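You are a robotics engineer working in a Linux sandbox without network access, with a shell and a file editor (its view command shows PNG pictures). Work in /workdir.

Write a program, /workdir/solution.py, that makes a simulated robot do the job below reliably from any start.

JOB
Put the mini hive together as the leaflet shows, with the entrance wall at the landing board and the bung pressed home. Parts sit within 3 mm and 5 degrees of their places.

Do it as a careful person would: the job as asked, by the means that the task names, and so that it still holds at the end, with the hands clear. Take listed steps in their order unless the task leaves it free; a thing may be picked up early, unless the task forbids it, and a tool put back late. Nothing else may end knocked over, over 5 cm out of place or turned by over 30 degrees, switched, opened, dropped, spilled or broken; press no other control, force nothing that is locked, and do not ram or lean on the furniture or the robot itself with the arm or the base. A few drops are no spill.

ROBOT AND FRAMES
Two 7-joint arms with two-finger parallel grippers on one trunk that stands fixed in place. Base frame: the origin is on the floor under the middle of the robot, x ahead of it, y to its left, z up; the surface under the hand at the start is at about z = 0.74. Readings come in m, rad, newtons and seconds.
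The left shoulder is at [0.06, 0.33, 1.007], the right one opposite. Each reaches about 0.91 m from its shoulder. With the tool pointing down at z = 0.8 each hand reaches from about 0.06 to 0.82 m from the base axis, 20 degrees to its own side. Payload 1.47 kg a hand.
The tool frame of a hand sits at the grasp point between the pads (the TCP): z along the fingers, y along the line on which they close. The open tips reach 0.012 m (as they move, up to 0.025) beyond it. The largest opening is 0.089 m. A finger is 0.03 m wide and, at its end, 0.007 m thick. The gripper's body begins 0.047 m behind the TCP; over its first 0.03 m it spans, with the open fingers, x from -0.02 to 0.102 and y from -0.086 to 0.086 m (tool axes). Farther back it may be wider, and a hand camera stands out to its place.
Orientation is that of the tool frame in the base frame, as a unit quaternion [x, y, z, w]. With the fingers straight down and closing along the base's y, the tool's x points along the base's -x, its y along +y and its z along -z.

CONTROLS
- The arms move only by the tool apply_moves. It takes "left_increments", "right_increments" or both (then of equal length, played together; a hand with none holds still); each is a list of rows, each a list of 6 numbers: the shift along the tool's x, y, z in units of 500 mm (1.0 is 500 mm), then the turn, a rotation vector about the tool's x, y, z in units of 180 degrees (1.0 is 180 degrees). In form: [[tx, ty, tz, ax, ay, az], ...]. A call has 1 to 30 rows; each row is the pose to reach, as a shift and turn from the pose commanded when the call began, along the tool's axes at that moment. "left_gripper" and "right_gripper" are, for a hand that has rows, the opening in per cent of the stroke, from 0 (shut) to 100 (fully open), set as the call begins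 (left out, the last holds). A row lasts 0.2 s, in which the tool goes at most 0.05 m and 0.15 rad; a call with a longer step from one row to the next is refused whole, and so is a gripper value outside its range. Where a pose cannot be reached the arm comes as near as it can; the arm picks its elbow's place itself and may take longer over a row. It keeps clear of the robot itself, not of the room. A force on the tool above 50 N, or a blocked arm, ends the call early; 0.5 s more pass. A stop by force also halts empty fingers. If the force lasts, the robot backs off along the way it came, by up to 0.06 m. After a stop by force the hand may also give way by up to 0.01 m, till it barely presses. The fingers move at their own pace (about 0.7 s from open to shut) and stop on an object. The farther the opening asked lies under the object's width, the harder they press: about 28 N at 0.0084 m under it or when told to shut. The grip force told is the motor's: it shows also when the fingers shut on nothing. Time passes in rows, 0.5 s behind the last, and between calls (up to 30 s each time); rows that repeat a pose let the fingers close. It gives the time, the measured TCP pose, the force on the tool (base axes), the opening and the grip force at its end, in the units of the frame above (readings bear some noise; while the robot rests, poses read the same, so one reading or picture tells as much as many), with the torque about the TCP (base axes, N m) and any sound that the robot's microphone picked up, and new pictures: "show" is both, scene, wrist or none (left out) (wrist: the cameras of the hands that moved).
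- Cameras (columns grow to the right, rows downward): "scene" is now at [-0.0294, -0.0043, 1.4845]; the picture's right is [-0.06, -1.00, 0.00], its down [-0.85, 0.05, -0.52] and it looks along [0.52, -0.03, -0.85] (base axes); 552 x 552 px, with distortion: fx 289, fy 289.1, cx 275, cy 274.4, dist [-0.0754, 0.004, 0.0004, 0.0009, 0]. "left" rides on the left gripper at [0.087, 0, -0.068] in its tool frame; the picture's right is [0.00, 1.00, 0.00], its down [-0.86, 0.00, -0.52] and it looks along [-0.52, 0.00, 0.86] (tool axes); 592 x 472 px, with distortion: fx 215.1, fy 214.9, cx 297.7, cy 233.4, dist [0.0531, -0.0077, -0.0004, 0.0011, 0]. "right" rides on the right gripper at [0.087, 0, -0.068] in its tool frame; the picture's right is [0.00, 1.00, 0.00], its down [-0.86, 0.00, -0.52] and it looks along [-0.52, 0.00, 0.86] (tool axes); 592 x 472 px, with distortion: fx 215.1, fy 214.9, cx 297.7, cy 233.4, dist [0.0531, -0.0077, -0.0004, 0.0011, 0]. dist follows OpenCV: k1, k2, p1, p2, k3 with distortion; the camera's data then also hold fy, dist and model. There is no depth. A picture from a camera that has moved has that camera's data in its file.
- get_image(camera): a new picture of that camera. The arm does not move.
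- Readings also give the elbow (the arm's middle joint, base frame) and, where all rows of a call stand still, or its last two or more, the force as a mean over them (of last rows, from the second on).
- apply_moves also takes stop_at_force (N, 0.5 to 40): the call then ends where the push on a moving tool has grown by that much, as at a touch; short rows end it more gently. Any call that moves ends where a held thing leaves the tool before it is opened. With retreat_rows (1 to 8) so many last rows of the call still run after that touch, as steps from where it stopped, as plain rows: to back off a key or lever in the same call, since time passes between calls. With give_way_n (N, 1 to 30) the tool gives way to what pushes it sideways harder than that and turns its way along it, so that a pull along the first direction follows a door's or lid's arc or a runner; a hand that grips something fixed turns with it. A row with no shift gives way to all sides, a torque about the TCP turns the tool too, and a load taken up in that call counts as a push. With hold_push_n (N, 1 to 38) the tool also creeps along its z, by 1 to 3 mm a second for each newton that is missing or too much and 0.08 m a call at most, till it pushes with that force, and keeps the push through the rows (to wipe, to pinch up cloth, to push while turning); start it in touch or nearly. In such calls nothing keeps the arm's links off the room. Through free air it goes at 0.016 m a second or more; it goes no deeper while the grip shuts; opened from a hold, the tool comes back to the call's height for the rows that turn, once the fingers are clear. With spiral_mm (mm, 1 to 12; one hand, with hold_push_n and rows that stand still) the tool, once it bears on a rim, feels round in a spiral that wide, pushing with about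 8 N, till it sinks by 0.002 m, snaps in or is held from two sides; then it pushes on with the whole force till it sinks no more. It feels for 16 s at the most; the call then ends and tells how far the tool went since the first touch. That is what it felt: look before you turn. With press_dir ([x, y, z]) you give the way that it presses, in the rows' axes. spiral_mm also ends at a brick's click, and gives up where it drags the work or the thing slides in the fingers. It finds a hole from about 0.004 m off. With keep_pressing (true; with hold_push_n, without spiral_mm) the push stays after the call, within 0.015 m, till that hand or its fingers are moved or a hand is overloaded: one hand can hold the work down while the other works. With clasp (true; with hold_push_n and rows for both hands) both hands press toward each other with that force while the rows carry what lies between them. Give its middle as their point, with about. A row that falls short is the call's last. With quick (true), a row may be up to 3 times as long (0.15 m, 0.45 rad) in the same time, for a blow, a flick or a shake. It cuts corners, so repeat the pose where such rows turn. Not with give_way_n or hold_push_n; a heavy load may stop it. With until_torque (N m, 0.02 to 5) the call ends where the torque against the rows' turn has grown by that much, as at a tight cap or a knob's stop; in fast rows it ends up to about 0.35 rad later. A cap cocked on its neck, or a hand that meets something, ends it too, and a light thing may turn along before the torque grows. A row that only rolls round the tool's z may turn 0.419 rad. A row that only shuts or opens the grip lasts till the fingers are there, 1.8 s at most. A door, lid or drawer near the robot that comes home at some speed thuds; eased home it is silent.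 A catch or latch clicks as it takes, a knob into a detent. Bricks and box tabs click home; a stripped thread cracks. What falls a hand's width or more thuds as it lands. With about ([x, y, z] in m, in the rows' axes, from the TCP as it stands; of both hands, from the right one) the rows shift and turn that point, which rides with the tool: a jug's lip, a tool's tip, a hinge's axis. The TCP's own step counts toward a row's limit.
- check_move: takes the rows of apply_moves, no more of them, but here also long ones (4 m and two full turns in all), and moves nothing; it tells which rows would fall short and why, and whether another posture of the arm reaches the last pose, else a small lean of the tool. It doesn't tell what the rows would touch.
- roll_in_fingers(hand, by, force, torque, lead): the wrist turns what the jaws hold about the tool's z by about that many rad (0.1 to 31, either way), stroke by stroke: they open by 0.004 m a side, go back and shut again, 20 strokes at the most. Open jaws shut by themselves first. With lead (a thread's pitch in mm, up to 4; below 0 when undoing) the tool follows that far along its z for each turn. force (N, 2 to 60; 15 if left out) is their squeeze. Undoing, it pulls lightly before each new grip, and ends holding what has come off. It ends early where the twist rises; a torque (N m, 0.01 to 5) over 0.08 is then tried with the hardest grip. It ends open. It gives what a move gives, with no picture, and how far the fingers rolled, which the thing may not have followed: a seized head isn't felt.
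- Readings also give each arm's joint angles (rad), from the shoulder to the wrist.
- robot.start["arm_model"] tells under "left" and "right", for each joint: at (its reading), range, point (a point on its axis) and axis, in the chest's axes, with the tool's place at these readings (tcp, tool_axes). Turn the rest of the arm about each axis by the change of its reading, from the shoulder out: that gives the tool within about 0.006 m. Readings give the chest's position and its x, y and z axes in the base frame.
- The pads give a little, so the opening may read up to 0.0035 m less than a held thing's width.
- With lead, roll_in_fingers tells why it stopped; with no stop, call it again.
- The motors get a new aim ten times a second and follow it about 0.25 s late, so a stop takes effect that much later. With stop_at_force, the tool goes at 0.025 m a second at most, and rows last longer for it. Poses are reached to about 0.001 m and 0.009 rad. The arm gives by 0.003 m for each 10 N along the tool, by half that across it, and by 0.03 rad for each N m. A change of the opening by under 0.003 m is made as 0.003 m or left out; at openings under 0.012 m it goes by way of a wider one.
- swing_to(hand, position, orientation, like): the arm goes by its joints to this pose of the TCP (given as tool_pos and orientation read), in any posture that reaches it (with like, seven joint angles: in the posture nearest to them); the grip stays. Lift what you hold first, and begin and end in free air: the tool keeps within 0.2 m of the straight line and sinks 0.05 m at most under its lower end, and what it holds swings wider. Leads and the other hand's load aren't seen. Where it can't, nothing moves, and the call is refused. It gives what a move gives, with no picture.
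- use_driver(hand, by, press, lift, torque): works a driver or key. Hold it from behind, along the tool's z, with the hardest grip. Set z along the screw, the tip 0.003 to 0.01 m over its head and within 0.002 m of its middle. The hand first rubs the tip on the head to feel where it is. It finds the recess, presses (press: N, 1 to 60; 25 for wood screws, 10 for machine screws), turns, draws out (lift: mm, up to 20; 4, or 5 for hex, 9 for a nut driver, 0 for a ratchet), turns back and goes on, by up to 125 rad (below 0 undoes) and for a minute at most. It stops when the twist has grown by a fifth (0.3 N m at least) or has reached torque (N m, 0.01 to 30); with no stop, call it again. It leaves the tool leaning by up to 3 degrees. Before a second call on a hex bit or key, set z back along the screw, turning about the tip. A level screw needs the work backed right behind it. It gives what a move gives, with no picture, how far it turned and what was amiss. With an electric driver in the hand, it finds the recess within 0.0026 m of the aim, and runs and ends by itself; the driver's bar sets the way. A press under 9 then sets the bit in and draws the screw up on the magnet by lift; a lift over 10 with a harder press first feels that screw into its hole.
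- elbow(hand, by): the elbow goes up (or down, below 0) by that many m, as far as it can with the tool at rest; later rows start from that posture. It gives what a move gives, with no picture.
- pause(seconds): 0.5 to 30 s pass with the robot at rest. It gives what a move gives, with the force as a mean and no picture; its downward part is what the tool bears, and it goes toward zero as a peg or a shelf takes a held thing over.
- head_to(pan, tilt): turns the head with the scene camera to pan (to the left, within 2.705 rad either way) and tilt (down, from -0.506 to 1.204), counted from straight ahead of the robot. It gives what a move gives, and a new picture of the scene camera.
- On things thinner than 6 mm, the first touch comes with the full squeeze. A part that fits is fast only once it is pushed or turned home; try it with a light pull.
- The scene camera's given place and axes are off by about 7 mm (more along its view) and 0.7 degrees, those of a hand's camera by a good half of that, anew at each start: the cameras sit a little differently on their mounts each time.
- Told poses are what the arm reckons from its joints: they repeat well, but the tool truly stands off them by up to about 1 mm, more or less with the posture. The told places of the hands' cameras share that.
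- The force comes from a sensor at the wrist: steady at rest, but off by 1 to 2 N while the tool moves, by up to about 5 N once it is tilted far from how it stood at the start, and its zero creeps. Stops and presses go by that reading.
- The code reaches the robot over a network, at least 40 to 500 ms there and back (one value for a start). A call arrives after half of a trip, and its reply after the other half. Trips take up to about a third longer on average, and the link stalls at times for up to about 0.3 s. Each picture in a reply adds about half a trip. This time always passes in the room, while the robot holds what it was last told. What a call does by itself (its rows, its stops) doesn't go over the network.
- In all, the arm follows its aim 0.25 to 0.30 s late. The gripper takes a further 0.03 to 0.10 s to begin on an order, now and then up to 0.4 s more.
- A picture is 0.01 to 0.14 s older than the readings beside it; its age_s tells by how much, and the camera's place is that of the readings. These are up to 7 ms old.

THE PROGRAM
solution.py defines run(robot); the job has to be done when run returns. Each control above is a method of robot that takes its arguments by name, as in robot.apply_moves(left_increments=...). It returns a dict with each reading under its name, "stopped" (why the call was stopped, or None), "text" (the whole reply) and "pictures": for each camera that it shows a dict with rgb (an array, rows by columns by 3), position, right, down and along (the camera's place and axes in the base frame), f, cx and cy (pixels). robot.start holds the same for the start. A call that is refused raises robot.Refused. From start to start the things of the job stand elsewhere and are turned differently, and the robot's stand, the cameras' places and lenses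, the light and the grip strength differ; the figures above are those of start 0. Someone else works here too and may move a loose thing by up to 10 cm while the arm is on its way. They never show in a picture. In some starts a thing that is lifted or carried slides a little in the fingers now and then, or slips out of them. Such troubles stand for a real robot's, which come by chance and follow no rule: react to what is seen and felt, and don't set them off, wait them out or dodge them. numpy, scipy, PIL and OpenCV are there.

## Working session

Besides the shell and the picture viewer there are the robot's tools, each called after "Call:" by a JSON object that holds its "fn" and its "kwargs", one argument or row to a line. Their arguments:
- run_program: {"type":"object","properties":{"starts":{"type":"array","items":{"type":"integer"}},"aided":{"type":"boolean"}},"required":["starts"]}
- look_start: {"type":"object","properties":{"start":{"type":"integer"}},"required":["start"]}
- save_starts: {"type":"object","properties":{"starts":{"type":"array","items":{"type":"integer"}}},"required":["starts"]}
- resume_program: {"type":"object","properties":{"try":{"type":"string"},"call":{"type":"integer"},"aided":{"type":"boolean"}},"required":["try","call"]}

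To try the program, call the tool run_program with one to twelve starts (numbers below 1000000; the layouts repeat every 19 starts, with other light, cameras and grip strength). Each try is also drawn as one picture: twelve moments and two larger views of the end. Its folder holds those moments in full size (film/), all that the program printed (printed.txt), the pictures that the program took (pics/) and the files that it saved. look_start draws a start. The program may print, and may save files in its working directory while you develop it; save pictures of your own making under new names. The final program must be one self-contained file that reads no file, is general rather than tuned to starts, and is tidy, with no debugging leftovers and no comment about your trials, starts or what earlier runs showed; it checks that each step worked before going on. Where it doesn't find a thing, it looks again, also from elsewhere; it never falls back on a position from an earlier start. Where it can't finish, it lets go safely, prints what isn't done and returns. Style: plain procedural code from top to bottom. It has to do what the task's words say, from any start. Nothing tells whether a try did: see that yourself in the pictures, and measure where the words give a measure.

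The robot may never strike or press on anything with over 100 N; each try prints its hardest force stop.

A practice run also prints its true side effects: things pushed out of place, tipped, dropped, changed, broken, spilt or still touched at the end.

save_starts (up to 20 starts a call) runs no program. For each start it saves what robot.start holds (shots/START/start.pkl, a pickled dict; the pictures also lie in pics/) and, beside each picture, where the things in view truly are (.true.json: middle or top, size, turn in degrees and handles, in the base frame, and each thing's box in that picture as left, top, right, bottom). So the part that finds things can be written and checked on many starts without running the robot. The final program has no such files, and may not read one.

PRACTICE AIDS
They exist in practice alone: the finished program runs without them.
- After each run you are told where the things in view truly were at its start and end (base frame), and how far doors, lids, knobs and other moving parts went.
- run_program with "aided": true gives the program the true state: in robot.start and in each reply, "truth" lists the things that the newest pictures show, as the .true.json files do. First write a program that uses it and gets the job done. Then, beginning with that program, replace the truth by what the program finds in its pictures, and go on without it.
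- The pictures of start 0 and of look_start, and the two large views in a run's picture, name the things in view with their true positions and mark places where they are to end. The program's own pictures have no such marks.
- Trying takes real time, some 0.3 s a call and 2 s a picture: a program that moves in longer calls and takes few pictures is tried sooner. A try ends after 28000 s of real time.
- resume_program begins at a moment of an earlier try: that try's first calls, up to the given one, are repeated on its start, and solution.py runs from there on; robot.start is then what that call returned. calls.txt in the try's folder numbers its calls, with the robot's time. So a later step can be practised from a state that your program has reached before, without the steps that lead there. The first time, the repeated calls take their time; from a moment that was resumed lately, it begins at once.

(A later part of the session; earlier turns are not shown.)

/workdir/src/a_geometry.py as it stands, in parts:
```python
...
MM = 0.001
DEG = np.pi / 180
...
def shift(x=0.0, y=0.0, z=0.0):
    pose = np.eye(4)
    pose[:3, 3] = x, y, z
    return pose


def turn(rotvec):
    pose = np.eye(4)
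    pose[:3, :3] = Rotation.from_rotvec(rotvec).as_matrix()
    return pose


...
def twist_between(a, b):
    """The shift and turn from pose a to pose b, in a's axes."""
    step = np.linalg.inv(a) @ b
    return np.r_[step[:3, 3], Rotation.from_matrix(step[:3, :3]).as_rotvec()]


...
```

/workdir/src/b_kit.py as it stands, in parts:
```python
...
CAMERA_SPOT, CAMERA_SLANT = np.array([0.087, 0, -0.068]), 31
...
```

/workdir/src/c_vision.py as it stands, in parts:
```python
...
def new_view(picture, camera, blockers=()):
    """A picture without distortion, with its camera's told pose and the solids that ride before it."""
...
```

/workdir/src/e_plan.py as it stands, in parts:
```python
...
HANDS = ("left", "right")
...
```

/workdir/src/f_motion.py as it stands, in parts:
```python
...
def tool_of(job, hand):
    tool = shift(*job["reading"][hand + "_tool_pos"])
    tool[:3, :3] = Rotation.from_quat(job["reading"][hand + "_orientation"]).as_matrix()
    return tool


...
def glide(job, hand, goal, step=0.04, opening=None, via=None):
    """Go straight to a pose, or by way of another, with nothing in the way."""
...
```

```bash
cd /workdir; cat src/g_look.py src/h_build.py src/z_run.py
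```

```text
# ---------------------------------------------------------------- looking about

# Views for the left hand, mirrored for the right: the spot on the board, the heading and the slant.
SURVEY = ((0.03, 0.05, -30, 48), (-0.06, 0.16, 0, 10), (0.02, 0.24, 35, 31), (-0.03, 0.1, 95, 20),
          (0.05, 0.05, 60, 31), (0, 0.1, 10, 31), (0.05, 0, -60, 20))


def look(job, camera):
    hands = [(gripper_solids(opening_of(job, hand)) + CAMERA_BODY * (hand != camera), tool_of(job, hand)) for hand in HANDS]
    return new_view(job["robot"].get_image(camera=camera)["pictures"][camera], camera, hands)


def look_at(job, hand, target, heading, slant):
    """A view of a point from about this heading and slant (degrees), or None if it is out of reach."""
    goals, extra = [], []
    for more_heading, more_slant, back in itertools.product((0, -25, 25, -50, 50), (0, -14, 14), (0, 0.05)):
        tool = turn(Z * (heading + more_heading) * DEG) @ turn(Y * (180 + CAMERA_SLANT - slant - more_slant) * DEG)
        sight = tool[:3, :3] @ turn(-Y * CAMERA_SLANT * DEG)[:3, 2]
        lens = tool[:3, :3] @ CAMERA_SPOT
        height = job["world"]["things"]["board"]["pose"][2, 3] + TRAVEL_HEIGHT + lens[2] - target[2]
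        tool[:3, 3] = target + sight * height / sight[2] - lens - back * X
        goals.append(tool)
        extra.append((more_heading / 20) ** 2 + (more_slant / 10) ** 2 + 20 * back)
    return look(job, hand) if travel_to_one_of(job, hand, goals, extra) else None


def borne_out(rating, least=0.55):
    return rating[0] > least and rating[1] > 8


def find_kit(job):
    """Find the work board roughly, with the head camera."""
    world = {"mount": job["world"]["mount"], "things": {"kit": {"shape": packed_kit()}}}
    poses = [shift(0.5, 0, TABLE_HEIGHT + 0.01) @ turn(Z * a * DEG) for a in range(-30, 31, 3)]
    view = new_view(job["reading"]["pictures"]["scene"], "scene")
    for pan, tilt in ((0, 1.0), (-0.3, 0.9), (0.3, 0.9), (0, 0.7)):
        if borne_out(search(world, [view], "kit", poses, grid((0.24, 0.36, 0), 0.008), doubt(10, (1, 1, 3))), 0.68):
            return world
        for hand in HANDS:
            glide(job, hand, shift(0.22, 0.47 * SIDE[hand], 1.08) @ turn(Y * np.pi))
        job["reading"] = job["robot"].head_to(pan=pan, tilt=tilt)
        view = look(job, "scene")
    raise Mishap("the kit is not to be seen")


def survey(job):
    """Find the kit, and from several views of it how each hand's camera sits on its mount."""
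    world, kit_world = job["world"], find_kit(job)
    kit, views = kit_world["things"]["kit"], []
    kit["pose"] = upright(kit["pose"], TABLE_HEIGHT + 0.01)
    world["things"]["board"] = {"shape": SHAPES["board"], "pose": kit["pose"]}
    for hand in ("right", "left"):
        take_turn(job, hand)
        side, seen = SIDE[hand], 0
        for x, y, heading, slant in SURVEY:
            view = seen < 4 and look_at(job, hand, placed(kit["pose"], np.array([x, y * side, 0.05])), heading * side, slant)
            if not view:
                continue
            known, reach = kit["pose"], 0.02 if views else 0.036
            rating = search(kit_world, [view], "kit", [known @ turn(Z * a * DEG) for a in (-2, 0, 2)], grid((reach, reach, 0.016), 0.004), doubt(10, 1.5), 3, 3)
            if borne_out(rating, 0.68):
                known = known if views else kit["pose"]
                view["own"] = np.linalg.inv(view["told"]) @ known @ np.linalg.inv(kit["pose"]) @ view["told"]
                views.append(view)
                seen += 1
            kit["pose"] = known
        if seen < 3:
            raise Mishap(f"the {hand} hand's camera does not show the kit")
    fit(kit_world, views, {"kit": doubt(10, 1.5)}, (3, 3, 3), HANDS, [(view, doubt(0.5, 0.07)) for view in views])
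    world["things"]["board"]["pose"] = board = upright(kit["pose"])
    world["things"]["hive floor"] = {"shape": SHAPES["hive floor"], "pose": board @ JIG}
    for name, (kind, holder, _) in PARTS.items():
        if holder:
            world["things"][name] = {"shape": SHAPES[kind], "pose": board @ shift(*np.array(holder) * MM)}
    for name in ("hive roof", "crown board", "cork bung"):
        world["things"][name] = {"shape": SHAPES[name], "pose": board}
        if not locate(world, views[1::2], name, board, (0.24, 0.5, 0)):
            find_again(job, name)


def locate(world, views, name, spot, reach):
    """Search the pictures for a part that lies loose within reach of a spot."""
    rest = upright(spot, world["things"]["board"]["pose"][2, 3])
    if name == "cork bung":
        poses = [raised(rest, -0.003)] + [raised(rest, 0.007) @ turn(Z * a * DEG) @ turn(Y * tilt * DEG) @ shift(z=-0.0095)
                                          for tilt in (40, 80) for a in range(0, 360, 45)]
        step, firm = 0.005, doubt(8, (20, 20, 1), shift(z=0.01))
    else:
        poses = [rest @ turn(Z * a * DEG) for a in range(0, 360 if len(seats_of(world, name)) == 1 else 180, 5)]
        step, firm = 0.008, doubt((8, 8, 3), (2, 2, 5))
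    shifts, size = grid(reach, step), world["things"][name]["shape"]["high"][:2].min()
    for solids, pose in bodies_of(world, ("board", name)):
        shifts = shifts[gap_to(solids, placed(np.linalg.inv(pose), rest[:3, 3] + 5 * MM * Z + shifts)) > max(size - 0.01, 0.015)]
    rating = search(world, views, name, poses, shifts, firm, 3)
    return borne_out(find_bung_tilt(world, views) if name == "cork bung" else rating)


def find_bung_tilt(world, views):
    """The bung's outline hardly shows its tilt: try many about its middle, and favour those in which it can rest."""
    bung, middle, results = world["things"]["cork bung"], shift(z=0.0095), []
    spot, corners = shift(*(bung["pose"] @ middle)[:3, 3]), np.concatenate([s["corners"] for s in bung["shape"]["solids"]])
    ground, back = SHAPES["board"]["solids"] + ROOM, np.linalg.inv(world["things"]["board"]["pose"])
    for tilt, heading in [(0, 0), *itertools.product((15, 30, 45, 60, 85), range(0, 360, 45))]:
        bung["pose"] = spot @ turn(Z * heading * DEG) @ turn(Y * tilt * DEG) @ np.linalg.inv(middle)
        share, amount = fit(world, views, {"cork bung": doubt(3, (10, 10, 1) if tilt else 0.1, middle)})["cork bung"]
        afloat = abs(gap_to(ground, placed(back @ bung["pose"], corners)).min())
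        results.append(((share - 20 * afloat + 0.04 * (tilt == 0), amount), bung["pose"]))
    rating, bung["pose"] = max(results, key=lambda r: r[0])
    return rating


def find_again(job, name):
    """Look for a part from several sides: around where it was, then all over the board."""
    world = job["world"]
    board, last = world["things"]["board"]["pose"], world["things"][name]["pose"]
    for spot, reach in [(last, 0.13)] + [(board @ shift(y=y), 0.24) for y in (-0.28, 0, 0.28)]:
        hand = "left" if spot[1, 3] > 0 else "right"
        take_turn(job, hand)
        set_fingers(job, hand, FULL_OPENING)
        views = [look_at(job, hand, spot[:3, 3], heading, slant) for heading, slant in ((0, 12), (-50, 28), (50, 28))]
        if locate(world, [v for v in views if v], name, spot, (reach, reach, 0)):
            return
    world["things"][name]["pose"] = last
    raise Mishap(f"the {name} is not to be seen")


# ---------------------------------------------------------------- building

# kind: how high over its seat a part meets its guides, how low it has to be to count as in them and
# the play it has there along x and y (mm), and by how much it may sag or swivel in the grip (degrees)
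FITS = {
    "entrance wall": (105, 3, (0.6, 0.8), 0.15),
    "plain long wall": (105, 3, (0.6, 0.8), 0.15),
    "short wall": (105, 3, (0.8, 0.6), 0.15),
    "entrance gate": (19, 12, (0.5, 0.8), 0.25),
    "wax frame": (15, 3, (1.0, 1.5), 0.3),
    "frame feeder": (15, 3, (1.0, 1.5), 0.3),
    "crown board": (0, 3, (2.0, 2.0), 1.0),
    "cork bung": (6, 8, (0.8, 0.8), 2.0),
    "hive roof": (21, 5, (1.5, 1.5), 0.6),
}
# Where to try, in units of that play, when a part meets the rim of its guides.
TRIALS = ((0, 0), (0, 0), (1.2, 0), (-1.2, 0), (0, 1.2), (0, -1.2), (1.2, 1.2), (-1.2, -1.2), (1.2, -1.2), (-1.2, 1.2),
          (2.4, 0), (-2.4, 0), (0, 2.4), (0, -2.4))


def still_there(job, name, views):
    """Refine a lying part's pose from these pictures; fails if it is not where it was."""
    world, part = job["world"], job["world"]["things"][name]
    before = part["pose"]
    firm = doubt(2, (5, 5, 1), shift(z=0.01)) if name == "cork bung" else doubt((3, 3, 0.7), (0.1, 0.1, 1.5))
    if not borne_out(fit(world, views, {name: firm})[name]):
        part["pose"] = before
        raise Mishap(f"the {name} is not where it was")


def holds_something(job, hand):
    return opening_of(job, hand) > 0.003 and job["reading"][hand + "_grasp_force"] > 5


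def check_grip(job, name, plan):
    if not (holds_something(job, plan["hand"]) and -0.005 < opening_of(job, plan["hand"]) - plan["width"] < 0.003):
        raise Mishap(f"the {name} is not between the fingers")


def take(job, name, plan):
    """Grip a part and lift it."""
    world, hand, part = job["world"], plan["hand"], job["world"]["things"][name]
    if not travel(job, hand, plan["entry"], plan["posture"]):
        raise Mishap(f"the {hand} arm finds no way to the {name}")
    if opening_of(job, hand) < 0.08:
        set_fingers(job, hand, FULL_OPENING)
    still_there(job, name, [look(job, hand)])
    glide(job, hand, raised(part["pose"] @ plan["tool"], 0.045), opening=min(plan["width"] + 0.014, 0.086))
    still_there(job, name, [look(job, hand)])
    goal = part["pose"] @ plan["tool"]
    glide(job, hand, raised(goal, 0.045))
    if lower(job, hand, goal[2, 3], 0.005, 6):
        raise Mishap(f"the fingers met something beside the {name}")
    # The pads centre and square a flat part, but leave it as it lies within their plane.
    keep = (1, 0, 1, 0, 1, name == "entrance gate")
    plan["tool"] = plan["tool"] @ twist_pose(twist_between(goal, tool_of(job, hand)) * keep)
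    set_fingers(job, hand, 0)
    check_grip(job, name, plan)
    plan["origin"] = part["pose"]
    glide(job, hand, raised(goal, 0.02), 0.007)
    glide(job, hand, raised(goal, at_least(world, part["pose"], carry_height(name))[2, 3] - part["pose"][2, 3]), 0.03)


def view_hive(job, name, hand):
    """Pictures from the working hand and the watching one. The hive is put where they show it."""
    things, base = job["world"]["things"], "crown board" if name in ("cork bung", "hive roof") else "hive floor"
    views = [look(job, camera) for camera in (hand, OTHER[hand]) if job["post"][camera] != "parked"]
    before = things[base]["pose"]
    rating = fit(job["world"], views[:1], {base: doubt((1.5, 1.5, 1), (0.08, 0.08, 0.5))})[base]
    change = things[base]["pose"] @ np.linalg.inv(before) if borne_out(rating) and rating[1] > 40 else np.eye(4)
    things[base]["pose"] = before
    for member in ["hive floor"] + job["done"]:
        things[member]["pose"] = change @ things[member]["pose"]
    for view in views[1:]:
        fit(job["world"], [view], {"hive floor": doubt(0.01, 0.002)}, (3, 2), drifts=[(view, doubt(1, 0.15))])
    return views


def sight(job, name, plan):
    """Find where the hive stands and how the held part sits. Returns the tool's pose on the part."""
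    world, hand, part = job["world"], plan["hand"], job["world"]["things"][name]
    check_grip(job, name, plan)
    tool, sag = tool_of(job, hand), FITS[PARTS[name][0]][3]
    part["pose"] = gripped = tool @ np.linalg.inv(plan["tool"])
    views = view_hive(job, name, hand)
    slid = [tool @ turn(Y * a * DEG) @ np.linalg.inv(plan["tool"]) for a in range(-24, 25, 2)]
    shifts = grid((0.018, 0, 0.018), 0.0015) @ tool[:3, :3].T
    if_slid = search(world, views, name, slid, shifts, doubt((2, 0.4, 2), (sag, 1, sag), plan["tool"]), count=3)
    slid_pose, part["pose"] = part["pose"], gripped
    as_gripped = fit(world, views, {name: doubt(0.4, sag, plan["tool"])})[name]
    if borne_out(if_slid) and if_slid[0] > as_gripped[0] + 0.08:
        plan["tool"], part["pose"] = np.linalg.inv(slid_pose) @ tool, slid_pose
    elif not borne_out(as_gripped, 0.45):
        raise Mishap(f"the {name} sits askew in the fingers")
    return np.linalg.inv(part["pose"]) @ tool


def seat_of(job, name, plan):
    return seats_of(job["world"], name)[0] @ plan["swivel"]


def sink(job, hand, bottom, mouth):
    """Lower the held part by feel, slowly where it may meet something. Returns the height that is left."""
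    touched = lower(job, hand, bottom + mouth - 0.006, 0.001, 3.5)
    if not touched or tool_of(job, hand)[2, 3] < bottom + mouth - 0.004:
        for _ in range(3):
            if job["aim"][hand][2, 3] > bottom + 0.012:
                lower(job, hand, bottom + 0.005, 0.004, 9)
            elif tool_of(job, hand)[2, 3] > bottom + 0.0015:
                lower(job, hand, bottom - 0.004, 0.001, 6)
    return tool_of(job, hand)[2, 3] - bottom


def set_in(job, name, plan):
    """Carry the held part to the hive and lower it into its seat."""
    world, hand = job["world"], plan["hand"]
    mouth, caught, play, _ = FITS[PARTS[name][0]]
    mouth, size = mouth * MM, world["things"][name]["shape"]["high"]
    stand_off = shift(x=-0.015 if name == "entrance gate" else 0)
    glide(job, hand, at_least(world, seat_of(job, name, plan) @ stand_off, carry_height(name)) @ plan["tool"], 0.03)
    watch(job, OTHER[hand])
    grip = sight(job, name, plan)
    glide(job, hand, at_least(world, seat_of(job, name, plan), carry_height(name)) @ grip)
    for trial in TRIALS:
        hover = (seat_of(job, name, plan) @ grip)[2, 3] + mouth + 0.006
        if job["aim"][hand][2, 3] > hover:
            lower(job, hand, hover, 0.005, 5)
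        else:
            glide(job, hand, raised(job["aim"][hand], hover - job["aim"][hand][2, 3]), 0.008)
        grip = sight(job, name, plan)
        goal = seat_of(job, name, plan) @ shift(*np.multiply(trial, play) * MM) @ grip
        glide(job, hand, raised(goal, mouth + 0.005), 0.01)
        settle(job, hand, raised(goal, mouth + 0.005), np.linalg.inv(grip)[:3, 3], 2 * size[:2].max(), 0.4 * min(play))
        if sink(job, hand, goal[2, 3], mouth) < caught * MM:
            return
    raise Mishap(f"the {name} does not go in")


def let_go(job, plan):
    hand = plan["hand"]
    set_fingers(job, hand, max(plan["width"], opening_of(job, hand)) + 0.0045)
    glide(job, hand, raised(job["aim"][hand], 0.045), 0.01)
    set_fingers(job, hand, FULL_OPENING)


def put_back(job, name, plan):
    """Set the held part down where it was taken, by feel; failing that, on what lies under it."""
    world, hand = job["world"], plan["hand"]
    goal, above = plan["origin"] @ plan["tool"], at_least(world, plan["origin"], carry_height(name)) @ plan["tool"]
    world["things"][name]["pose"] = plan["origin"]
    with contextlib.suppress(Mishap):
        if np.linalg.norm((goal - job["aim"][hand])[:2, 3]) > 0.01:
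            glide(job, hand, above, 0.02, via=raised(job["aim"][hand], above[2, 3] - job["aim"][hand][2, 3]))
        for x, y in TRIALS[2:6]:
            lower(job, hand, goal[2, 3] - 0.002, 0.004, 5)
            if tool_of(job, hand)[2, 3] < goal[2, 3] + 0.004:
                return
            glide(job, hand, shift(x * MM, y * MM, tool_of(job, hand)[2, 3] + 0.005 - goal[2, 3]) @ goal)
    lower(job, hand, goal[2, 3] - 0.002, 0.004, 5)


def press_bung(job, hand):
    """Press the bung with the shut fingertips till it is heard to snap home."""
    world = job["world"]
    top = seats_of(world, "cork bung")[0] @ shift(z=0.019)
    tips = [top @ pinch(0 * Z, turn(Z * a * DEG)[:3, 0], 0, 0) for a in range(0, 360, 30)]
    glide(job, hand, at_least(world, job["aim"][hand], TRAVEL_HEIGHT), opening=0)
    if not travel_to_one_of(job, hand, [at_least(world, tip, TRAVEL_HEIGHT) for tip in tips], np.zeros(12)):
        raise Mishap("the cork bung is out of reach")
    for _ in range(3):
        if not lower(job, hand, tips[0][2, 3] + 0.012, 0.005, 6):
            lower(job, hand, tips[0][2, 3] - 0.003, 0.002, 6)
        move(job, hand, [job["aim"][hand]] * 20, hold_push_n=38)
        glide(job, hand, raised(job["aim"][hand], tips[0][2, 3] + 0.04 - job["aim"][hand][2, 3]), 0.01)
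        if job["snapped"]:
            break
    set_fingers(job, hand, FULL_OPENING)


def seen_on_hive(job, name, plan):
    """Look for a part in its seat, and from more sides if need be; it may also have stuck on its way down."""
    world, hand, part = job["world"], plan["hand"], job["world"]["things"][name]
    part["pose"] = seat_of(job, name, plan)
    views = view_hive(job, name, hand)
    part["pose"] = seat = seat_of(job, name, plan)
    if borne_out(fit(world, views, {name: doubt(1.5, 0.7)})[name], 0.64):
        return True
    rise(job, hand)
    views += filter(None, [look_at(job, hand, seat[:3, 3], heading, 25) for heading in (-40, 40)])
    height = (FITS[PARTS[name][0]][0] + 10) * MM / 2
    if borne_out(search(world, views, name, [raised(seat, height)], grid((0.015, 0.015, height), 0.003), doubt(3, 4)), 0.6):
        return True
    part["pose"] = plan["origin"]
    return False


def make_plan(job, name):
    """Plan for the hand on the part's side, or for the other one where that is awkward."""
    things = job["world"]["things"]
    near = "left" if twist_between(things["hive floor"]["pose"], things[name]["pose"])[1] > 0 else "right"
    far, costs = OTHER[near], {}
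    for hand, wait in ((near, watch), (far, park), (near, park)):
        take_turn(job, hand, wait)
        plan = plan_part(job, name, hand)
        costs[hand] = plan["cost"] if plan else np.inf
        if costs[hand] < 9:
            return plan
    if costs[far] < costs[near]:
        take_turn(job, far)
        plan = plan_part(job, name, far)
    if not plan:
        raise Mishap(f"the {name} is out of reach")
    return plan


def install(job, name):
    """Put one part in its place. Where that goes wrong, find the part again and start over."""
    part = job["world"]["things"][name]
    for _ in range(6):
        plan, job["snapped"] = make_plan(job, name), False
        try:
            take(job, name, plan)
            set_in(job, name, plan)
            let_go(job, plan)
            if name == "cork bung":
                press_bung(job, plan["hand"])
            released = True
        except Mishap as mishap:
            print(f"Starting over: {mishap}.")
            released = "origin" in plan and not holds_something(job, plan["hand"])
            if "origin" in plan and not released:
                put_back(job, name, plan)
            let_go(job, plan)
        if not (released and seen_on_hive(job, name, plan)) and not job["snapped"]:
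            find_again(job, name)
        elif job["snapped"] or not apart(seat_of(job, name, plan), part["pose"], 2.5, 3):
            return
    raise Mishap(f"the {name} could not be put in")


def run(robot):
    start = robot.start
    chest = shift(*start["chest position"])
    chest[:3, :3] = Rotation.from_matrix(np.array(start["chest axes"]).T).as_matrix()
    world = {"things": {}, "mount": {camera: np.eye(4) for camera in HANDS + ("scene",)}}
    job = {"robot": robot, "reading": start, "arms": start["arm_model"], "chest": chest, "world": world,
           "post": dict.fromkeys(HANDS), "done": [], "snapped": False}
    job["aim"] = {hand: tool_of(job, hand) for hand in HANDS}
    try:
        survey(job)
        for name in PARTS:
            install(job, name)
            job["done"].append(name)
        print("The hive is built.")
    except (Mishap, robot.Refused) as trouble:
        print(f"Stopped: {trouble}. Not put in: {', '.join(name for name in PARTS if name not in job['done'])}.")
    for hand in HANDS:
        if job["post"][hand]:
            with contextlib.suppress(Mishap, robot.Refused):
                park(job, hand)
```

```bash
cd /workdir; cat dev/spy.py dev/build.sh dev/resume.py dev/ov.py dev/brief.py; ls runs/015_start1 runs/015_start1/pics | head -40; head -30 runs/015_start1/calls.txt
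```

```text
# ======== DEV ONLY ========
import pickle as _pk, time as _tm, os as _os, traceback as _tb
_L = open("log.txt", "w"); _S = {"calls": 0, "job": None, "truth": None, "t": 0, "depth": 0}; _REC = []
def _log(*a): print("%4d %5.0f" % (_S["calls"], _S["t"]), *a, file=_L, flush=True)
def _tw(a, b):
    t = twist_between(a, b); return "[%.1f %.1f %.1f | %.2f %.2f %.2f]" % (*(t[:3] / MM), *(t[3:] / DEG))
class _Spy:
    def __init__(s, r): s._r = r; s.start = r.start; s.Refused = r.Refused
    def __getattr__(s, k):
        f = getattr(s._r, k)
        def g(**kw):
            _S["calls"] += 1
            try: r = f(**kw)
            except s.Refused as e: _log("   STOP refused", k, str(e)[:200]); raise
            _S["t"] = r.get("t", _S["t"])
            if r.get("truth"): _S["truth"] = r["truth"]
            if k == "swing_to": _log("   swing", kw["hand"])
            if r.get("stopped") and "as much as was asked" not in r["stopped"]: _log("   STOP", k, r["stopped"])
            for ln in r.get("text", "").split("\n"):
                if any(w in ln for w in ("sound", "heard", "reach", "click", "thud", "slid", "slip")): _log("   TEXT", ln[:200])
            return r
        return g
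def _wrap(name, after):
    f = globals()[name]
    def g(*a, **k):
        pre = after(None, None, *a, **k) if getattr(after, "pre", 0) else None
        r = f(*a, **k); after(r, pre or {}, *a, **k); return r
    globals()[name] = g
_fit, _search, _look, _run = fit, search, look, run
def look(job, camera):
    v = _look(job, camera); v["call"] = _S["calls"]; _S["job"] = job; return v
def _rec(world, views, names):
    _REC.append({"poses": {n: t["pose"].copy() for n, t in world["things"].items()}, "mount": dict(world["mount"]), "names": list(names), "truth": _S["truth"], "plan": _S.get("plan"),
                 "views": [{k: v.get(k) for k in ("call", "camera", "own", "blockers")} for v in views]})
def fit(world, views, doubts, *a, **k):
    b = {n: world["things"][n]["pose"] for n in doubts}; r = _fit(world, views, doubts, *a, **k)
    if not _S["depth"]:
        _rec(world, views, doubts)
        for n in doubts: _log("   fit#%d" % (len(_REC) - 1), n, "q%.2f n%d" % r[n], _tw(b[n], world["things"][n]["pose"]))
        for v, _ in k.get("drifts", ()): _log("   own", _tw(np.eye(4), v["own"]))
    return r
def search(world, views, name, *a, **k):
    t = _tm.time(); _S["depth"] += 1; r = _search(world, views, name, *a, **k); _S["depth"] -= 1; _rec(world, views, [name]); p = world["things"][name]["pose"]
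    _log("   search#%d" % (len(_REC) - 1), name, "q%.2f n%d" % r, (p[:3, 3] * 1e3).round(1), "yaw %.1f tilt %.1f" % (np.degrees(np.arctan2(p[1, 0], p[0, 0])), np.degrees(np.arccos(min(1, p[2, 2])))), "%.1fs" % (_tm.time() - t))
    return r
def _a_lower(r, pre, job, hand, height, step, force):
    rd = job["reading"]; _log("   lower", "TOUCH" if r else "free", "left %.1f" % ((tool_of(job, hand)[2, 3] - height) / MM), "step %.0f" % (step / MM), "F", rd[hand + "_wrist_force"], "M", rd[hand + "_moment"])
_wrap("lower", _a_lower)
def _a_fing(r, pre, job, hand, o):
    if o < 0.088: _log("   fingers %.1f -> %.1f" % (o / MM, opening_of(job, hand) / MM), "F", job["reading"][hand + "_wrist_force"])
_wrap("set_fingers", _a_fing)
def _a_plan(r, pre, job, name, hand):
    if r is None: return _log("PLAN", name, hand, None)
    T = job["world"]["things"][name]["pose"] @ r["tool"]
    _log("PLAN", name, r["hand"], "cost %.1f lean %.0f" % (r["cost"], np.degrees(np.arccos(np.clip(-T[2, 2], -1, 1)))), "x", T[:3, 0].round(1), "tcp", (r["tool"][:3, 3] / MM).round())
_wrap("plan_part", _a_plan)
def _a_sight(r, pre, job, name, plan):
    if "_t" not in plan: plan["_t"] = pre["t"]
    _log("   off seat", _tw(seat_of(job, name, plan), job["world"]["things"][name]["pose"]), "" if pre["t"] is plan["tool"] else "SLID " + _tw(pre["t"], plan["tool"]))
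_a_sight0 = _a_sight
def _a_sight(r, pre, job, name, plan):
    if pre is None: _S["plan"] = {"grip": plan["tool"].copy(), "tool": tool_of(job, plan["hand"])}
    return {"t": plan["tool"]} if pre is None else _a_sight0(r, pre, job, name, plan)
_a_sight.pre = 1
def _a_watch(r, pre, job, hand):
    if _S.get("w") != (hand, job["post"][hand]): _log("WATCH", hand, job["post"][hand], _tw(job["world"]["things"]["hive floor"]["pose"], job["aim"][hand] @ shift(*CAMERA_SPOT)), np.round(job["reading"][hand + "_joint angles"], 1))
    _S["w"] = (hand, job["post"][hand])
_wrap("watch", _a_watch)
_M = Mishap
class Mishap(_M):
    def __init__(s, *a): _M.__init__(s, *a); _log("MISHAP", *a)
_wrap("sight", _a_sight)
def _a_home(r, pre, job, name, *a):
    s, p = seat_of(job, name, a[0]), job["world"]["things"][name]["pose"]
    _log("HOME" if r and not apart(s, p, 2.5, 3) else "NOT HOME", name, _tw(s, p))
_wrap("seen_on_hive", _a_home)
def _a_survey(r, pre, job):
    for c in HANDS: _log("mount", c, _tw(np.eye(4), job["world"]["mount"][c]))
    _log("board", _tw(np.eye(4), job["world"]["things"]["board"]["pose"]))
_wrap("survey", _a_survey)
_install, _survey = install, survey
_STATE = None
#STATE#
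def install(job, name):
    if _STATE and name in _STATE["done"]: return True
    st = {k: v for k, v in job.items() if k not in ("robot", "reading", "world")}
    st["poses"] = {n: t["pose"] for n, t in job["world"]["things"].items()}; st["mount"] = job["world"]["mount"]; st["call"] = _S["calls"]
    st["start"] = {k: v for k, v in job["robot"].start.items() if k not in ("pictures", "truth")}
    _pk.dump(st, open("state_%d.pkl" % list(PARTS).index(name), "wb")); _log("==== STATE", list(PARTS).index(name), name)
    return _install(job, name)
def survey(job):
    if not _STATE: return _survey(job)
    job["world"]["things"] = {n: {"shape": SHAPES[PARTS[n][0] if n in PARTS else n], "pose": p} for n, p in _STATE["poses"].items()}
    job["world"]["mount"] = _STATE["mount"]; job["aim"] = _STATE["aim"]; job["post"] = _STATE["post"]; _S["calls"] = _STATE["call"]
def run(robot):
    spy = _Spy(robot)
    if _STATE: spy.start = {**_STATE["start"], **robot.start}
    t = _tm.time()
    try: _run(spy)
    finally:
        _log("real %.0f s, cpu %.0f s" % (_tm.time() - t, _tm.process_time())); _pk.dump(_REC, open("rec.pkl", "wb"))
#!/bin/bash
cd /workdir; cat src/*.py > solution.py; if [ "$1" != clean ] && [ -f dev/spy.py ]; then cat dev/spy.py >> solution.py; fi; python3 -c "import ast;ast.parse(open('solution.py').read())"
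import sys,base64,pickle,subprocess
subprocess.run(['/workdir/dev/build.sh'])
raw=open(f'/workdir/runs/{sys.argv[1]}/state_{sys.argv[2]}.pkl','rb').read()
s=open('/workdir/solution.py').read().replace('#STATE#','import base64 as _b\n_STATE = _pk.loads(_b.b64decode(%r))'%base64.b64encode(raw))
open('/workdir/solution.py','w').write(s); print('call',pickle.loads(raw)['call'])
from T import *
import sys
def rec(run):
    return pickle.load(open(f'/workdir/runs/{run}/rec.pkl','rb'))
def picfile(run,call,cam):
    d=f'/workdir/runs/{run}/'
    if not call: return d+f'pics/000_{cam}.png'
    calls=[int(l.split()[0]) for l in open(d+'calls.txt') if 'get_image' in l or 'head_to' in l]
    fs=sorted((f for f in glob.glob(d+'pics/*.png') if '/000_' not in f),key=lambda f:int(f.split('/')[-1].split('_')[0]))
    return fs[calls.index(call)]
def getw(run,k,R=None):
    r=(R or rec(run))[k]; w={'mount':r['mount'],'things':{}}
    for n,p in r['poses'].items(): w['things'][n]={'shape':packed_kit() if n=='kit' else SHAPES[PARTS[n][0] if n in PARTS else n],'pose':p}
    vs=[]
    for x in r['views']:
        v=V(picfile(run,x['call'],x['camera'])); v['own']=x['own']; v['blockers']=x['blockers']; vs.append(v)
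    return w,vs,r['names']
if __name__=='__main__':
    run=sys.argv[1]; R=rec(run); ims=[]; ks=sys.argv[2:]
    for k in ks:
        k,_,i=k.partition('.'); w,vs,names=getw(run,int(k),R)
        if 'hive floor' in w['things'] and 'hive floor' not in names: names=names+['hive floor']
        ims.append(overlay(w,vs[int(i or 0)],names,s=2 if len(ks)<5 else 1))
    sheet(ims,2 if len(ks)<5 else 3)
import sys,re,glob
for d in sorted(sum((glob.glob(f'/workdir/runs/{a}*') for a in sys.argv[1:]),[])):
    L=open(d+'/log.txt').read().split('\n'); out=[]; cur=None
    for l in L:
        b=l[11:].strip()
        if b.startswith('==== STATE'): cur={'n':b.split()[2],'tr':-1,'x':[],'p':''}; out.append(cur); continue
        if cur is None:
            if b.startswith(('MISHAP','STOP')): print('   ',b)
            continue
        if b.startswith('PLAN'):
            m=re.search(r'(left|right) cost ([\d.]+) lean (\d+)',b); cur['p']+=(m[1][0].upper()+m[3]) if m else '-'
        if b.startswith('off seat'): cur['tr']+=1
        if 'SLID' in b: cur['x'].append(b[b.index('SLID'):])
        if b.startswith(('MISHAP','STOP','NOT HOME')): cur['x'].append(b[:90])
        if b.startswith('TEXT'): cur['x'].append('reach' if 'reach' in b else b[5:40])
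    print(d.split('/')[-1],L[-2][:60])
    print('   ',' '.join('%s:%s%s%s'%(c['n'],c['p'],'' if c['tr']==1 else 'x%d'%c['tr'],'' if not c['x'] else '{'+'; '.join(dict.fromkeys(c['x']))+'}') for c in out))
runs/015_start1:
calls.txt
film
film.png
log.txt
pics
printed.txt
rec.pkl
solution.py
state_0.pkl
state_1.pkl

runs/015_start1/pics:
000_left.json
000_left.png
000_right.json
000_right.png
000_scene.json
000_scene.png
004_right.json
004_right.png
006_right.json
006_right.png
009_right.json
009_right.png
011_right.json
011_right.png
015_left.json
015_left.png
018_left.json
018_left.png
020_left.json
020_left.png
023_left.json
023_left.png
028_left.json
028_left.png
031_left.json
031_left.png
039_left.json
1 5.0 s apply_moves
2 6.6 s apply_moves
3 6.7 s get_image
4 9.3 s apply_moves
5 9.4 s get_image
6 11.9 s apply_moves
7 12.1 s get_image
8 15.0 s apply_moves
9 15.2 s get_image
10 17.8 s apply_moves
11 22.4 s apply_moves
12 22.6 s get_image
13 26.0 s apply_moves
14 26.2 s get_image
15 28.7 s apply_moves
16 28.8 s get_image
17 31.9 s apply_moves
18 32.1 s get_image
19 45.3 s swing_to
20 46.8 s apply_moves
21 49.4 s apply_moves
22 49.5 s get_image
23 51.1 s apply_moves
24 51.2 s get_image
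25 52.2 s apply_moves
26 54.7 s apply_moves
27 55.8 s apply_moves
28 57.1 s apply_moves
29 58.8 s apply_moves
30 61.1 s apply_moves
```

```bash
cd /workdir; cat runs/015_start1/pics/*.json | head -c 2500; echo; ls runs/015_start3 runs/015_start3/film; cat runs/015_start3/printed.txt | tail -20
```

```text
{"position": [0.2875, 0.1144, 1.1724], "right": [-0.0018, 1.0, -0.0009], "down": [0.8555, 0.0021, 0.5177], "along": [0.5177, 0.0001, -0.8555], "f": 215.1, "cx": 297.7, "cy": 233.4, "fy": 214.9, "dist": [0.0531, -0.0077, -0.0004, 0.0011, 0], "model": "radial", "age_s": 0.05}{"position": [0.2977, -0.2555, 1.1706], "right": [-0.0011, 1.0, 0.0001], "down": [0.8546, 0.0009, 0.5193], "along": [0.5193, 0.0007, -0.8546], "f": 215.1, "cx": 297.7, "cy": 233.4, "fy": 214.9, "dist": [0.0531, -0.0077, -0.0004, 0.0011, 0], "model": "radial", "age_s": 0.034}{"position": [-0.03, -0.0243, 1.488], "right": [-0.3188, -0.9478, 0.0], "down": [-0.783, 0.2634, -0.5635], "along": [0.5341, -0.1797, -0.8261], "f": 331.9, "cx": 275.0, "cy": 274.4, "fy": 332.1, "dist": [-0.0754, 0.004, 0.0004, 0.0009, 0], "model": "radial", "age_s": 0.044}{"position": [0.2129, -0.2748, 1.0095], "right": [-0.0875, 0.9962, -0.002], "down": [0.6636, 0.0596, 0.7457], "along": [0.7429, 0.0639, -0.6663], "f": 215.1, "cx": 297.7, "cy": 233.4, "fy": 214.9, "dist": [0.0531, -0.0077, -0.0004, 0.0011, 0], "model": "radial", "age_s": 0.044}{"position": [0.308, -0.3554, 1.0653], "right": [-0.001, 1.0, -0.0035], "down": [0.9849, 0.0016, 0.1729], "along": [0.1729, -0.0032, -0.9849], "f": 215.1, "cx": 297.7, "cy": 233.4, "fy": 214.9, "dist": [0.0531, -0.0077, -0.0004, 0.0011, 0], "model": "radial", "age_s": 0.027}{"position": [0.3157, -0.3512, 1.0386], "right": [0.5761, 0.8173, -0.0009], "down": [0.6996, -0.4926, 0.5177], "along":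 [0.4227, -0.299, -0.8556], "f": 215.1, "cx": 297.7, "cy": 233.4, "fy": 214.9, "dist": [0.0531, -0.0077, -0.0004, 0.0011, 0], "model": "radial", "age_s": 0.053}{"position": [0.3934, -0.2018, 1.0532], "right": [0.9959, -0.0909, -0.0039], "down": [-0.0838, -0.9342, 0.3468], "along": [-0.0352, -0.345, -0.938], "f": 215.1, "cx": 297.7, "cy": 233.4, "fy": 214.9, "dist": [0.0531, -0.0077, -0.0004, 0.0011, 0], "model": "radial", "age_s": 0.025}{"position": [0.2398, -0.0278, 1.0089], "right": [0.4973, 0.8675, 0.0], "down": [0.5796, -0.3323, 0.7441], "along": [0.6456, -0.3701, -0.6681], "f": 215.1, "cx": 297.7, "cy": 233.4, "fy": 214.9, "dist": [0.0531, -0.0077, -0.0004, 0.0011, 0], "model": "radial", "age_s": 0.034}{"position": [0.3052, -0.0359, 1.0629], "right": [0.0027, 1.0, -0.0025], "down": [0.9837, -0.0022, 0.1797], "along": [0.1797, -0.0029, -0.9837], "f": 215.1, "cx": 297.7, "cy": 233.4, "fy": 214.9, "dist": [0.0531, -0.0077, -0.0004, 0.0011, 0], "model": "radial", "age_s": 0.039}{"position"
runs/015_start3:
calls.txt
film
film.png
log.txt
pics
printed.txt
rec.pkl
solution.py
state_0.pkl
state_1.pkl
state_2.pkl
state_3.pkl
state_4.pkl

runs/015_start3/film:
00_0s.png
01_18s.png
02_50s.png
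03_73s.png
04_95s.png
05_113s.png
06_135s.png
07_162s.png
08_193s.png
09_247s.png
10_289s.png
11_336s.png
Starting over: the left hand did not get where it should: stopped in row 4 (left hand): the held thing left the tool; the commanded pose is now the measured one.
Stopped: the entrance gate is out of reach. Not put in: entrance gate, first wax frame, second wax frame, third wax frame, fourth wax frame, frame feeder, crown board, cork bung, hive roof.
```

```bash
cd /workdir; cat dev/T.py; cat src/a_geometry.py src/b_kit.py src/c_vision.py src/d_search.py src/e_plan.py src/f_motion.py > solution.py; cat >> solution.py <<'EOF'

def run(robot):
    start = robot.start
    job = {"robot": robot, "reading": start, "snapped": False}
    job["aim"] = {hand: tool_of(job, hand) for hand in HANDS}
    def tw(a, b):
        t = twist_between(a, b); return "[%.2f %.2f %.2f | %.3f %.3f %.3f]" % (*(t[:3] / MM), *(t[3:] / DEG))
    nominal = shift(*CAMERA_SPOT) @ turn(-Y * CAMERA_SLANT * DEG) @ turn(Z * 90 * DEG)
    hand = "left"
    base = job["aim"][hand].copy()
    first = True
    for g in [shift(0, 0, -0.05) @ base, shift(0.1, 0.05, -0.05) @ base @ turn(Y * 0.4), shift(0.1, -0.05, -0.1) @ base @ turn(Z * 0.9), shift(0.15, 0.0, -0.1) @ base @ turn(Y * -0.5), shift(0.15, 0.0, -0.12) @ base @ turn(Y * -0.5)]:
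        glide(job, hand, g)
        t0 = tool_of(job, hand)
        for k in range(3):
            r = robot.get_image(camera=hand)
            if first: print(list(r), r["text"]); first = False
            v = new_view(r["pictures"][hand], hand)
            t1 = tool_of({"reading": r}, hand) if hand + "_tool_pos" in r else t0
            print(k, "t", r.get("t"), "age", r["pictures"][hand].get("age_s"), "tool vs move reading", tw(t0, t1), "told vs nominal", tw(t1 @ nominal, v["told"]), "vs goal", tw(g, t1))
            if k == 1:
                r = robot.pause(seconds=1); print("   pause", tw(t0, tool_of({"reading": r}, hand)))
EOF
```

```text
import glob,json,sys,pickle,time
import numpy as np
exec(''.join(open(f).read() for f in sorted(glob.glob('/workdir/src/*.py'))))
from cam import load
from PIL import Image, ImageDraw
np.set_printoptions(precision=2,suppress=True,linewidth=170)
CAMT=np.eye(4); CAMT[:3,:3]=np.array([[0,1,0],[-0.8557,0,-0.5175],[-0.5175,0,0.8557]]).T; CAMT[:3,3]=0.087,0,-0.068
def V(path,opening=0.0888):
    cam=path.split('_')[-1][:-4]; v=new_view(load(path),cam); v['path']=path
    if cam!='scene': v['blockers']=[(gripper_solids(opening),v['told']@np.linalg.inv(CAMT))]
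    return v
def W0(start):
    t={x['name']:x for x in json.load(open(f'/workdir/shots/{start%19}/pics/000_scene.true.json'))['things']}
    b=shift(*t['mini hive work board']['centre'][:2],0.75)
    th={'board':b,'hive floor':b@JIG}
    w={'things':{k:{'shape':SHAPES[k],'pose':p} for k,p in th.items()},'mount':{c:np.eye(4) for c in ('left','right','scene')},'truth':t}
    for n,(kind,h,_) in PARTS.items():
        p=b@shift(h[0]*MM,h[1]*MM,0) if h else shift(*t[n]['centre'][:2],t[n]['foot_top_z'][0])@turn(Z*(t[n]['yaw']+90)*DEG)
        w['things'][n]={'shape':SHAPES[kind],'pose':p}
    return w
def overlay(w,v,names=None,s=2,crop=None,gamma=0.7,flip=True):
    im=(255*(v['image']/255)**gamma).astype(np.uint8); H,Wd=im.shape[:2]
    I=Image.fromarray(im).resize((Wd*s,H*s),Image.BICUBIC); d=ImageDraw.Draw(I)
    for n in names or w['things']:
        m=measure(w,v,n,3)
        if not m: continue
        off,wt,P,_=misfit(w,m,1.5); uv=(project(v,eye_of(w,v),P)+0.5)*s-0.5
        for (x,y),k in zip(uv,wt): d.rectangle([x-0.5,y-0.5,x+0.5,y+0.5],fill=(0,255,255) if k>0.4 else (255,0,0))
    if crop: I=I.crop([c*s for c in crop])
    return I.rotate(180) if flip and v['camera']!='scene' else I
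def sheet(ims,cols,out='/tmp/a.png'):
    w=max(i.width for i in ims);h=max(i.height for i in ims)
    Wd=Image.new('RGB',(w*min(cols,len(ims)),h*((len(ims)+cols-1)//cols)))
    for i,im in enumerate(ims): Wd.paste(im,((i%cols)*w,(i//cols)*h))
    Wd.save(out)
def tw(a,b): t=twist_between(a,b); return np.r_[t[:3]/MM,t[3:]/DEG]
def rectify(w,v,pose,o,ax,ay,nx,ny,s=10,g=0.7):
    u,t=np.meshgrid(np.arange(nx*s)/s,np.arange(ny*s)/s); P=(np.array(o)+u[...,None]*ax+t[...,None]*ay)*MM
    px=project(v,eye_of(w,v),placed(pose,P)).astype(np.float32); im=cv2.remap(v['image'],px[...,0],px[...,1],cv2.INTER_CUBIC).clip(0,255)
    I=Image.fromarray((255*(im/im.max())**g).astype(np.uint8)); d=ImageDraw.Draw(I)
    for k in range(0,nx): d.line([k*s,0,k*s,16 if k%10==0 else 9 if k%5==0 else 4],fill='red')
    for k in range(0,ny): d.line([0,k*s,16 if k%10==0 else 9 if k%5==0 else 4,k*s],fill='red')
    return I
```

Call:
{"fn": "run_program", "kwargs": {
  "starts": [1],
  "aided": true
}}

```text
start 1: the program ran to its end; ended at 20 s after 25 calls; force stops 0; side effects: none; picture: runs/016_start1/film.png
truly, at the start (base frame, m): entrance wall middle [0.474, 0.035, 0.802], turned -90.0 degrees; short wall middle [0.51, 0.213, 0.802], turned -90.0 degrees; plain long wall middle [0.546, 0.035, 0.802], turned 90.0 degrees; short wall middle [0.51, 0.161, 0.802], turned -90.0 degrees; wax frame middle [0.325, 0.205, 0.797], turned -90.0 degrees; wax frame middle [0.325, 0.149, 0.797], turned -90.0 degrees; wax frame middle [0.325, 0.093, 0.797], turned -90.0 degrees; wax frame middle [0.325, 0.037, 0.797], turned -90.0 degrees; frame feeder middle [0.325, -0.019, 0.797], turned -90.0 degrees; entrance gate middle [0.295, -0.16, 0.77], turned -90.0 degrees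; crown board middle [0.323, -0.49, 0.761], turned -90.0 degrees; hive roof middle [0.51, -0.49, 0.791], turned -90.0 degrees; cork bung middle [0.269, -0.287, 0.759], turned 142.0 degrees; hive floor middle [0.471, -0.2, 0.813], turned -90.0 degrees; mini hive work board middle [0.42, -0.2, 0.753], turned -90.0 degrees
truly, at the end (base frame, m): entrance wall middle [0.474, 0.035, 0.802], turned -90.0 degrees; short wall middle [0.51, 0.213, 0.802], turned -90.0 degrees; plain long wall middle [0.546, 0.035, 0.802], turned 90.0 degrees; short wall middle [0.51, 0.161, 0.802], turned -90.0 degrees; wax frame middle [0.325, 0.205, 0.797], turned -90.0 degrees; wax frame middle [0.325, 0.149, 0.797], turned -90.0 degrees; wax frame middle [0.325, 0.093, 0.797], turned -90.0 degrees; wax frame middle [0.325, 0.037, 0.797], turned -90.0 degrees; frame feeder middle [0.325, -0.019, 0.797], turned -90.0 degrees; entrance gate middle [0.295, -0.16, 0.77], turned -90.0 degrees; crown board middle [0.323, -0.49, 0.761], turned -90.0 degrees; hive roof middle [0.51, -0.49, 0.791], turned -90.0 degrees; cork bung middle [0.269, -0.287, 0.759], turned 142.0 degrees; little blue t-shirt middle [0.736, 0.183, 0.775], its own corners (two of the hem, then the upper outer ends) [[0.661, 0.185, 0.742], [0.727, 0.19, 0.741], [0.789, 0.092, 0.741], [0.678, 0.265, 0.741]], the middle of its top edge [0.826, 0.16, 0.742], 21% lying open; hive floor middle [0.471, -0.2, 0.813], turned -90.0 degrees; mini hive work board middle [0.42, -0.2, 0.753], turned -90.0 degrees
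minal [-1.05 -0.90 1.09 | -0.185 -0.103 0.064] vs goal [0.10 0.60 -0.20 | 0.000 0.000 -0.115]
0 t None age 0.039 tool vs move reading [-0.00 -0.00 0.00 | 0.000 0.000 0.000] told vs nominal [-0.81 -0.65 0.97 | -0.196 -0.083 0.004] vs goal [-0.33 0.20 0.51 | 0.045 0.039 0.241]
1 t None age 0.035 tool vs move reading [-0.00 -0.00 0.00 | 0.000 0.000 0.000] told vs nominal [-0.91 -0.85 0.94 | -0.207 -0.082 0.021] vs goal [-0.33 0.20 0.51 | 0.045 0.039 0.241]
   pause [0.08 -0.00 -0.18 | 0.000 0.000 0.000]
2 t None age 0.056 tool vs move reading [-0.00 -0.00 0.00 | 0.000 0.000 0.000] told vs nominal [-0.81 -0.74 0.85 | -0.225 -0.063 0.005] vs goal [-0.33 0.20 0.51 | 0.045 0.039 0.241]
0 t None age 0.039 tool vs move reading [-0.00 0.00 0.00 | 0.000 0.000 0.000] told vs nominal [-0.63 -0.13 1.16 | -0.162 0.004 0.079] vs goal [-0.34 -0.53 0.20 | 0.050 0.103 -0.013]
1 t None age 0.035 tool vs move reading [-0.00 0.00 0.00 | 0.000 0.000 0.000] told vs nominal [-0.63 -0.13 1.16 | -0.148 -0.013 0.017] vs goal [-0.34 -0.53 0.20 | 0.050 0.103 -0.013]
   pause [0.19 0.41 0.10 | -0.054 0.153 -0.000]
2 t None age 0.046 tool vs move reading [-0.00 0.00 0.00 | 0.000 0.000 0.000] told vs nominal [-0.57 -0.20 1.11 | -0.133 0.018 0.001] vs goal [-0.34 -0.53 0.20 | 0.050 0.103 -0.013]
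0 t None age 0.038 tool vs move reading [0.00 -0.00 0.00 | 0.000 0.000 -0.000] told vs nominal [-0.01 -0.74 0.40 | -0.187 0.003 -0.055] vs goal [0.71 -0.80 -0.16 | -0.056 -0.064 0.129]
1 t None age 0.025 tool vs move reading [0.00 -0.00 0.00 | 0.000 0.000 -0.000] told vs nominal [-0.01 -0.61 0.44 | -0.187 -0.019 -0.021] vs goal [0.71 -0.80 -0.16 | -0.056 -0.064 0.129]
   pause [-0.31 0.40 0.06 | 0.028 -0.000 0.111]
2 t None age 0.035 tool vs move reading [0.00 -0.00 0.00 | 0.000 0.000 -0.000] told vs nominal [-0.01 -0.43 0.34 | -0.175 -0.042 -0.015] vs goal [0.71 -0.80 -0.16 | -0.056 -0.064 0.129]
0 t None age 0.054 tool vs move reading [-0.00 0.00 -0.00 | -0.000 -0.000 -0.000] told vs nominal [-0.82 -0.86 0.00 | -0.157 0.053 -0.075] vs goal [-0.16 1.10 0.54 | -0.028 -0.064 0.240]
1 t None age 0.05 tool vs move reading [-0.00 0.00 -0.00 | -0.000 -0.000 -0.000] told vs nominal [-0.82 -0.86 0.00 | -0.149 0.042 -0.081] vs goal [-0.16 1.10 0.54 | -0.028 -0.064 0.240]
   pause [0.03 -0.10 -0.36 | -0.000 -0.000 -0.000]
2 t None age 0.027 tool vs move reading [-0.00 0.00 -0.00 | -0.000 -0.000 -0.000] told vs nominal [-0.92 -0.68 -0.10 | -0.157 0.043 -0.100] vs goal [-0.16 1.10 0.54 | -0.028 -0.064 0.240]
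```

```bash
cd /workdir; cat runs/016_start1/printed.txt
```

```text
['stopped', 'text', 'taken', 'truth', 'pictures'] taken
0 t None age 0.035 tool vs move reading [0.00 0.00 0.00 | 0.000 0.000 0.000] told vs nominal [-0.95 -0.86 1.23 | -0.156 -0.081 0.036] vs goal [0.10 0.60 -0.20 | 0.000 0.000 -0.115]
1 t None age 0.051 tool vs move reading [0.00 0.00 0.00 | 0.000 0.000 0.000] told vs nominal [-1.05 -0.95 1.18 | -0.172 -0.091 0.065] vs goal [0.10 0.60 -0.20 | 0.000 0.000 -0.115]
   pause [0.00 -0.80 0.40 | 0.000 0.000 0.115]
2 t None age 0.028 tool vs move reading [0.00 0.00 0.00 | 0.000 0.000 0.000] told vs nominal [-1.05 -0.90 1.09 | -0.185 -0.103 0.064] vs goal [0.10 0.60 -0.20 | 0.000 0.000 -0.115]
0 t None age 0.039 tool vs move reading [-0.00 -0.00 0.00 | 0.000 0.000 0.000] told vs nominal [-0.81 -0.65 0.97 | -0.196 -0.083 0.004] vs goal [-0.33 0.20 0.51 | 0.045 0.039 0.241]
1 t None age 0.035 tool vs move reading [-0.00 -0.00 0.00 | 0.000 0.000 0.000] told vs nominal [-0.91 -0.85 0.94 | -0.207 -0.082 0.021] vs goal [-0.33 0.20 0.51 | 0.045 0.039 0.241]
   pause [0.08 -0.00 -0.18 | 0.000 0.000 0.000]
2 t None age 0.056 tool vs move reading [-0.00 -0.00 0.00 | 0.000 0.000 0.000] told vs nominal [-0.81 -0.74 0.85 | -0.225 -0.063 0.005] vs goal [-0.33 0.20 0.51 | 0.045 0.039 0.241]
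0 t None age 0.039 tool vs move reading [-0.00 0.00 0.00 | 0.000 0.000 0.000] told vs nominal [-0.63 -0.13 1.16 | -0.162 0.004 0.079] vs goal [-0.34 -0.53 0.20 | 0.050 0.103 -0.013]
1 t None age 0.035 tool vs move reading [-0.00 0.00 0.00 | 0.000 0.000 0.000] told vs nominal [-0.63 -0.13 1.16 | -0.148 -0.013 0.017] vs goal [-0.34 -0.53 0.20 | 0.050 0.103 -0.013]
   pause [0.19 0.41 0.10 | -0.054 0.153 -0.000]
2 t None age 0.046 tool vs move reading [-0.00 0.00 0.00 | 0.000 0.000 0.000] told vs nominal [-0.57 -0.20 1.11 | -0.133 0.018 0.001] vs goal [-0.34 -0.53 0.20 | 0.050 0.103 -0.013]
0 t None age 0.038 tool vs move reading [0.00 -0.00 0.00 | 0.000 0.000 -0.000] told vs nominal [-0.01 -0.74 0.40 | -0.187 0.003 -0.055] vs goal [0.71 -0.80 -0.16 | -0.056 -0.064 0.129]
1 t None age 0.025 tool vs move reading [0.00 -0.00 0.00 | 0.000 0.000 -0.000] told vs nominal [-0.01 -0.61 0.44 | -0.187 -0.019 -0.021] vs goal [0.71 -0.80 -0.16 | -0.056 -0.064 0.129]
   pause [-0.31 0.40 0.06 | 0.028 -0.000 0.111]
2 t None age 0.035 tool vs move reading [0.00 -0.00 0.00 | 0.000 0.000 -0.000] told vs nominal [-0.01 -0.43 0.34 | -0.175 -0.042 -0.015] vs goal [0.71 -0.80 -0.16 | -0.056 -0.064 0.129]
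0 t None age 0.054 tool vs move reading [-0.00 0.00 -0.00 | -0.000 -0.000 -0.000] told vs nominal [-0.82 -0.86 0.00 | -0.157 0.053 -0.075] vs goal [-0.16 1.10 0.54 | -0.028 -0.064 0.240]
1 t None age 0.05 tool vs move reading [-0.00 0.00 -0.00 | -0.000 -0.000 -0.000] told vs nominal [-0.82 -0.86 0.00 | -0.149 0.042 -0.081] vs goal [-0.16 1.10 0.54 | -0.028 -0.064 0.240]
   pause [0.03 -0.10 -0.36 | -0.000 -0.000 -0.000]
2 t None age 0.027 tool vs move reading [-0.00 0.00 -0.00 | -0.000 -0.000 -0.000] told vs nominal [-0.92 -0.68 -0.10 | -0.157 0.043 -0.100] vs goal [-0.16 1.10 0.54 | -0.028 -0.064 0.240]
```

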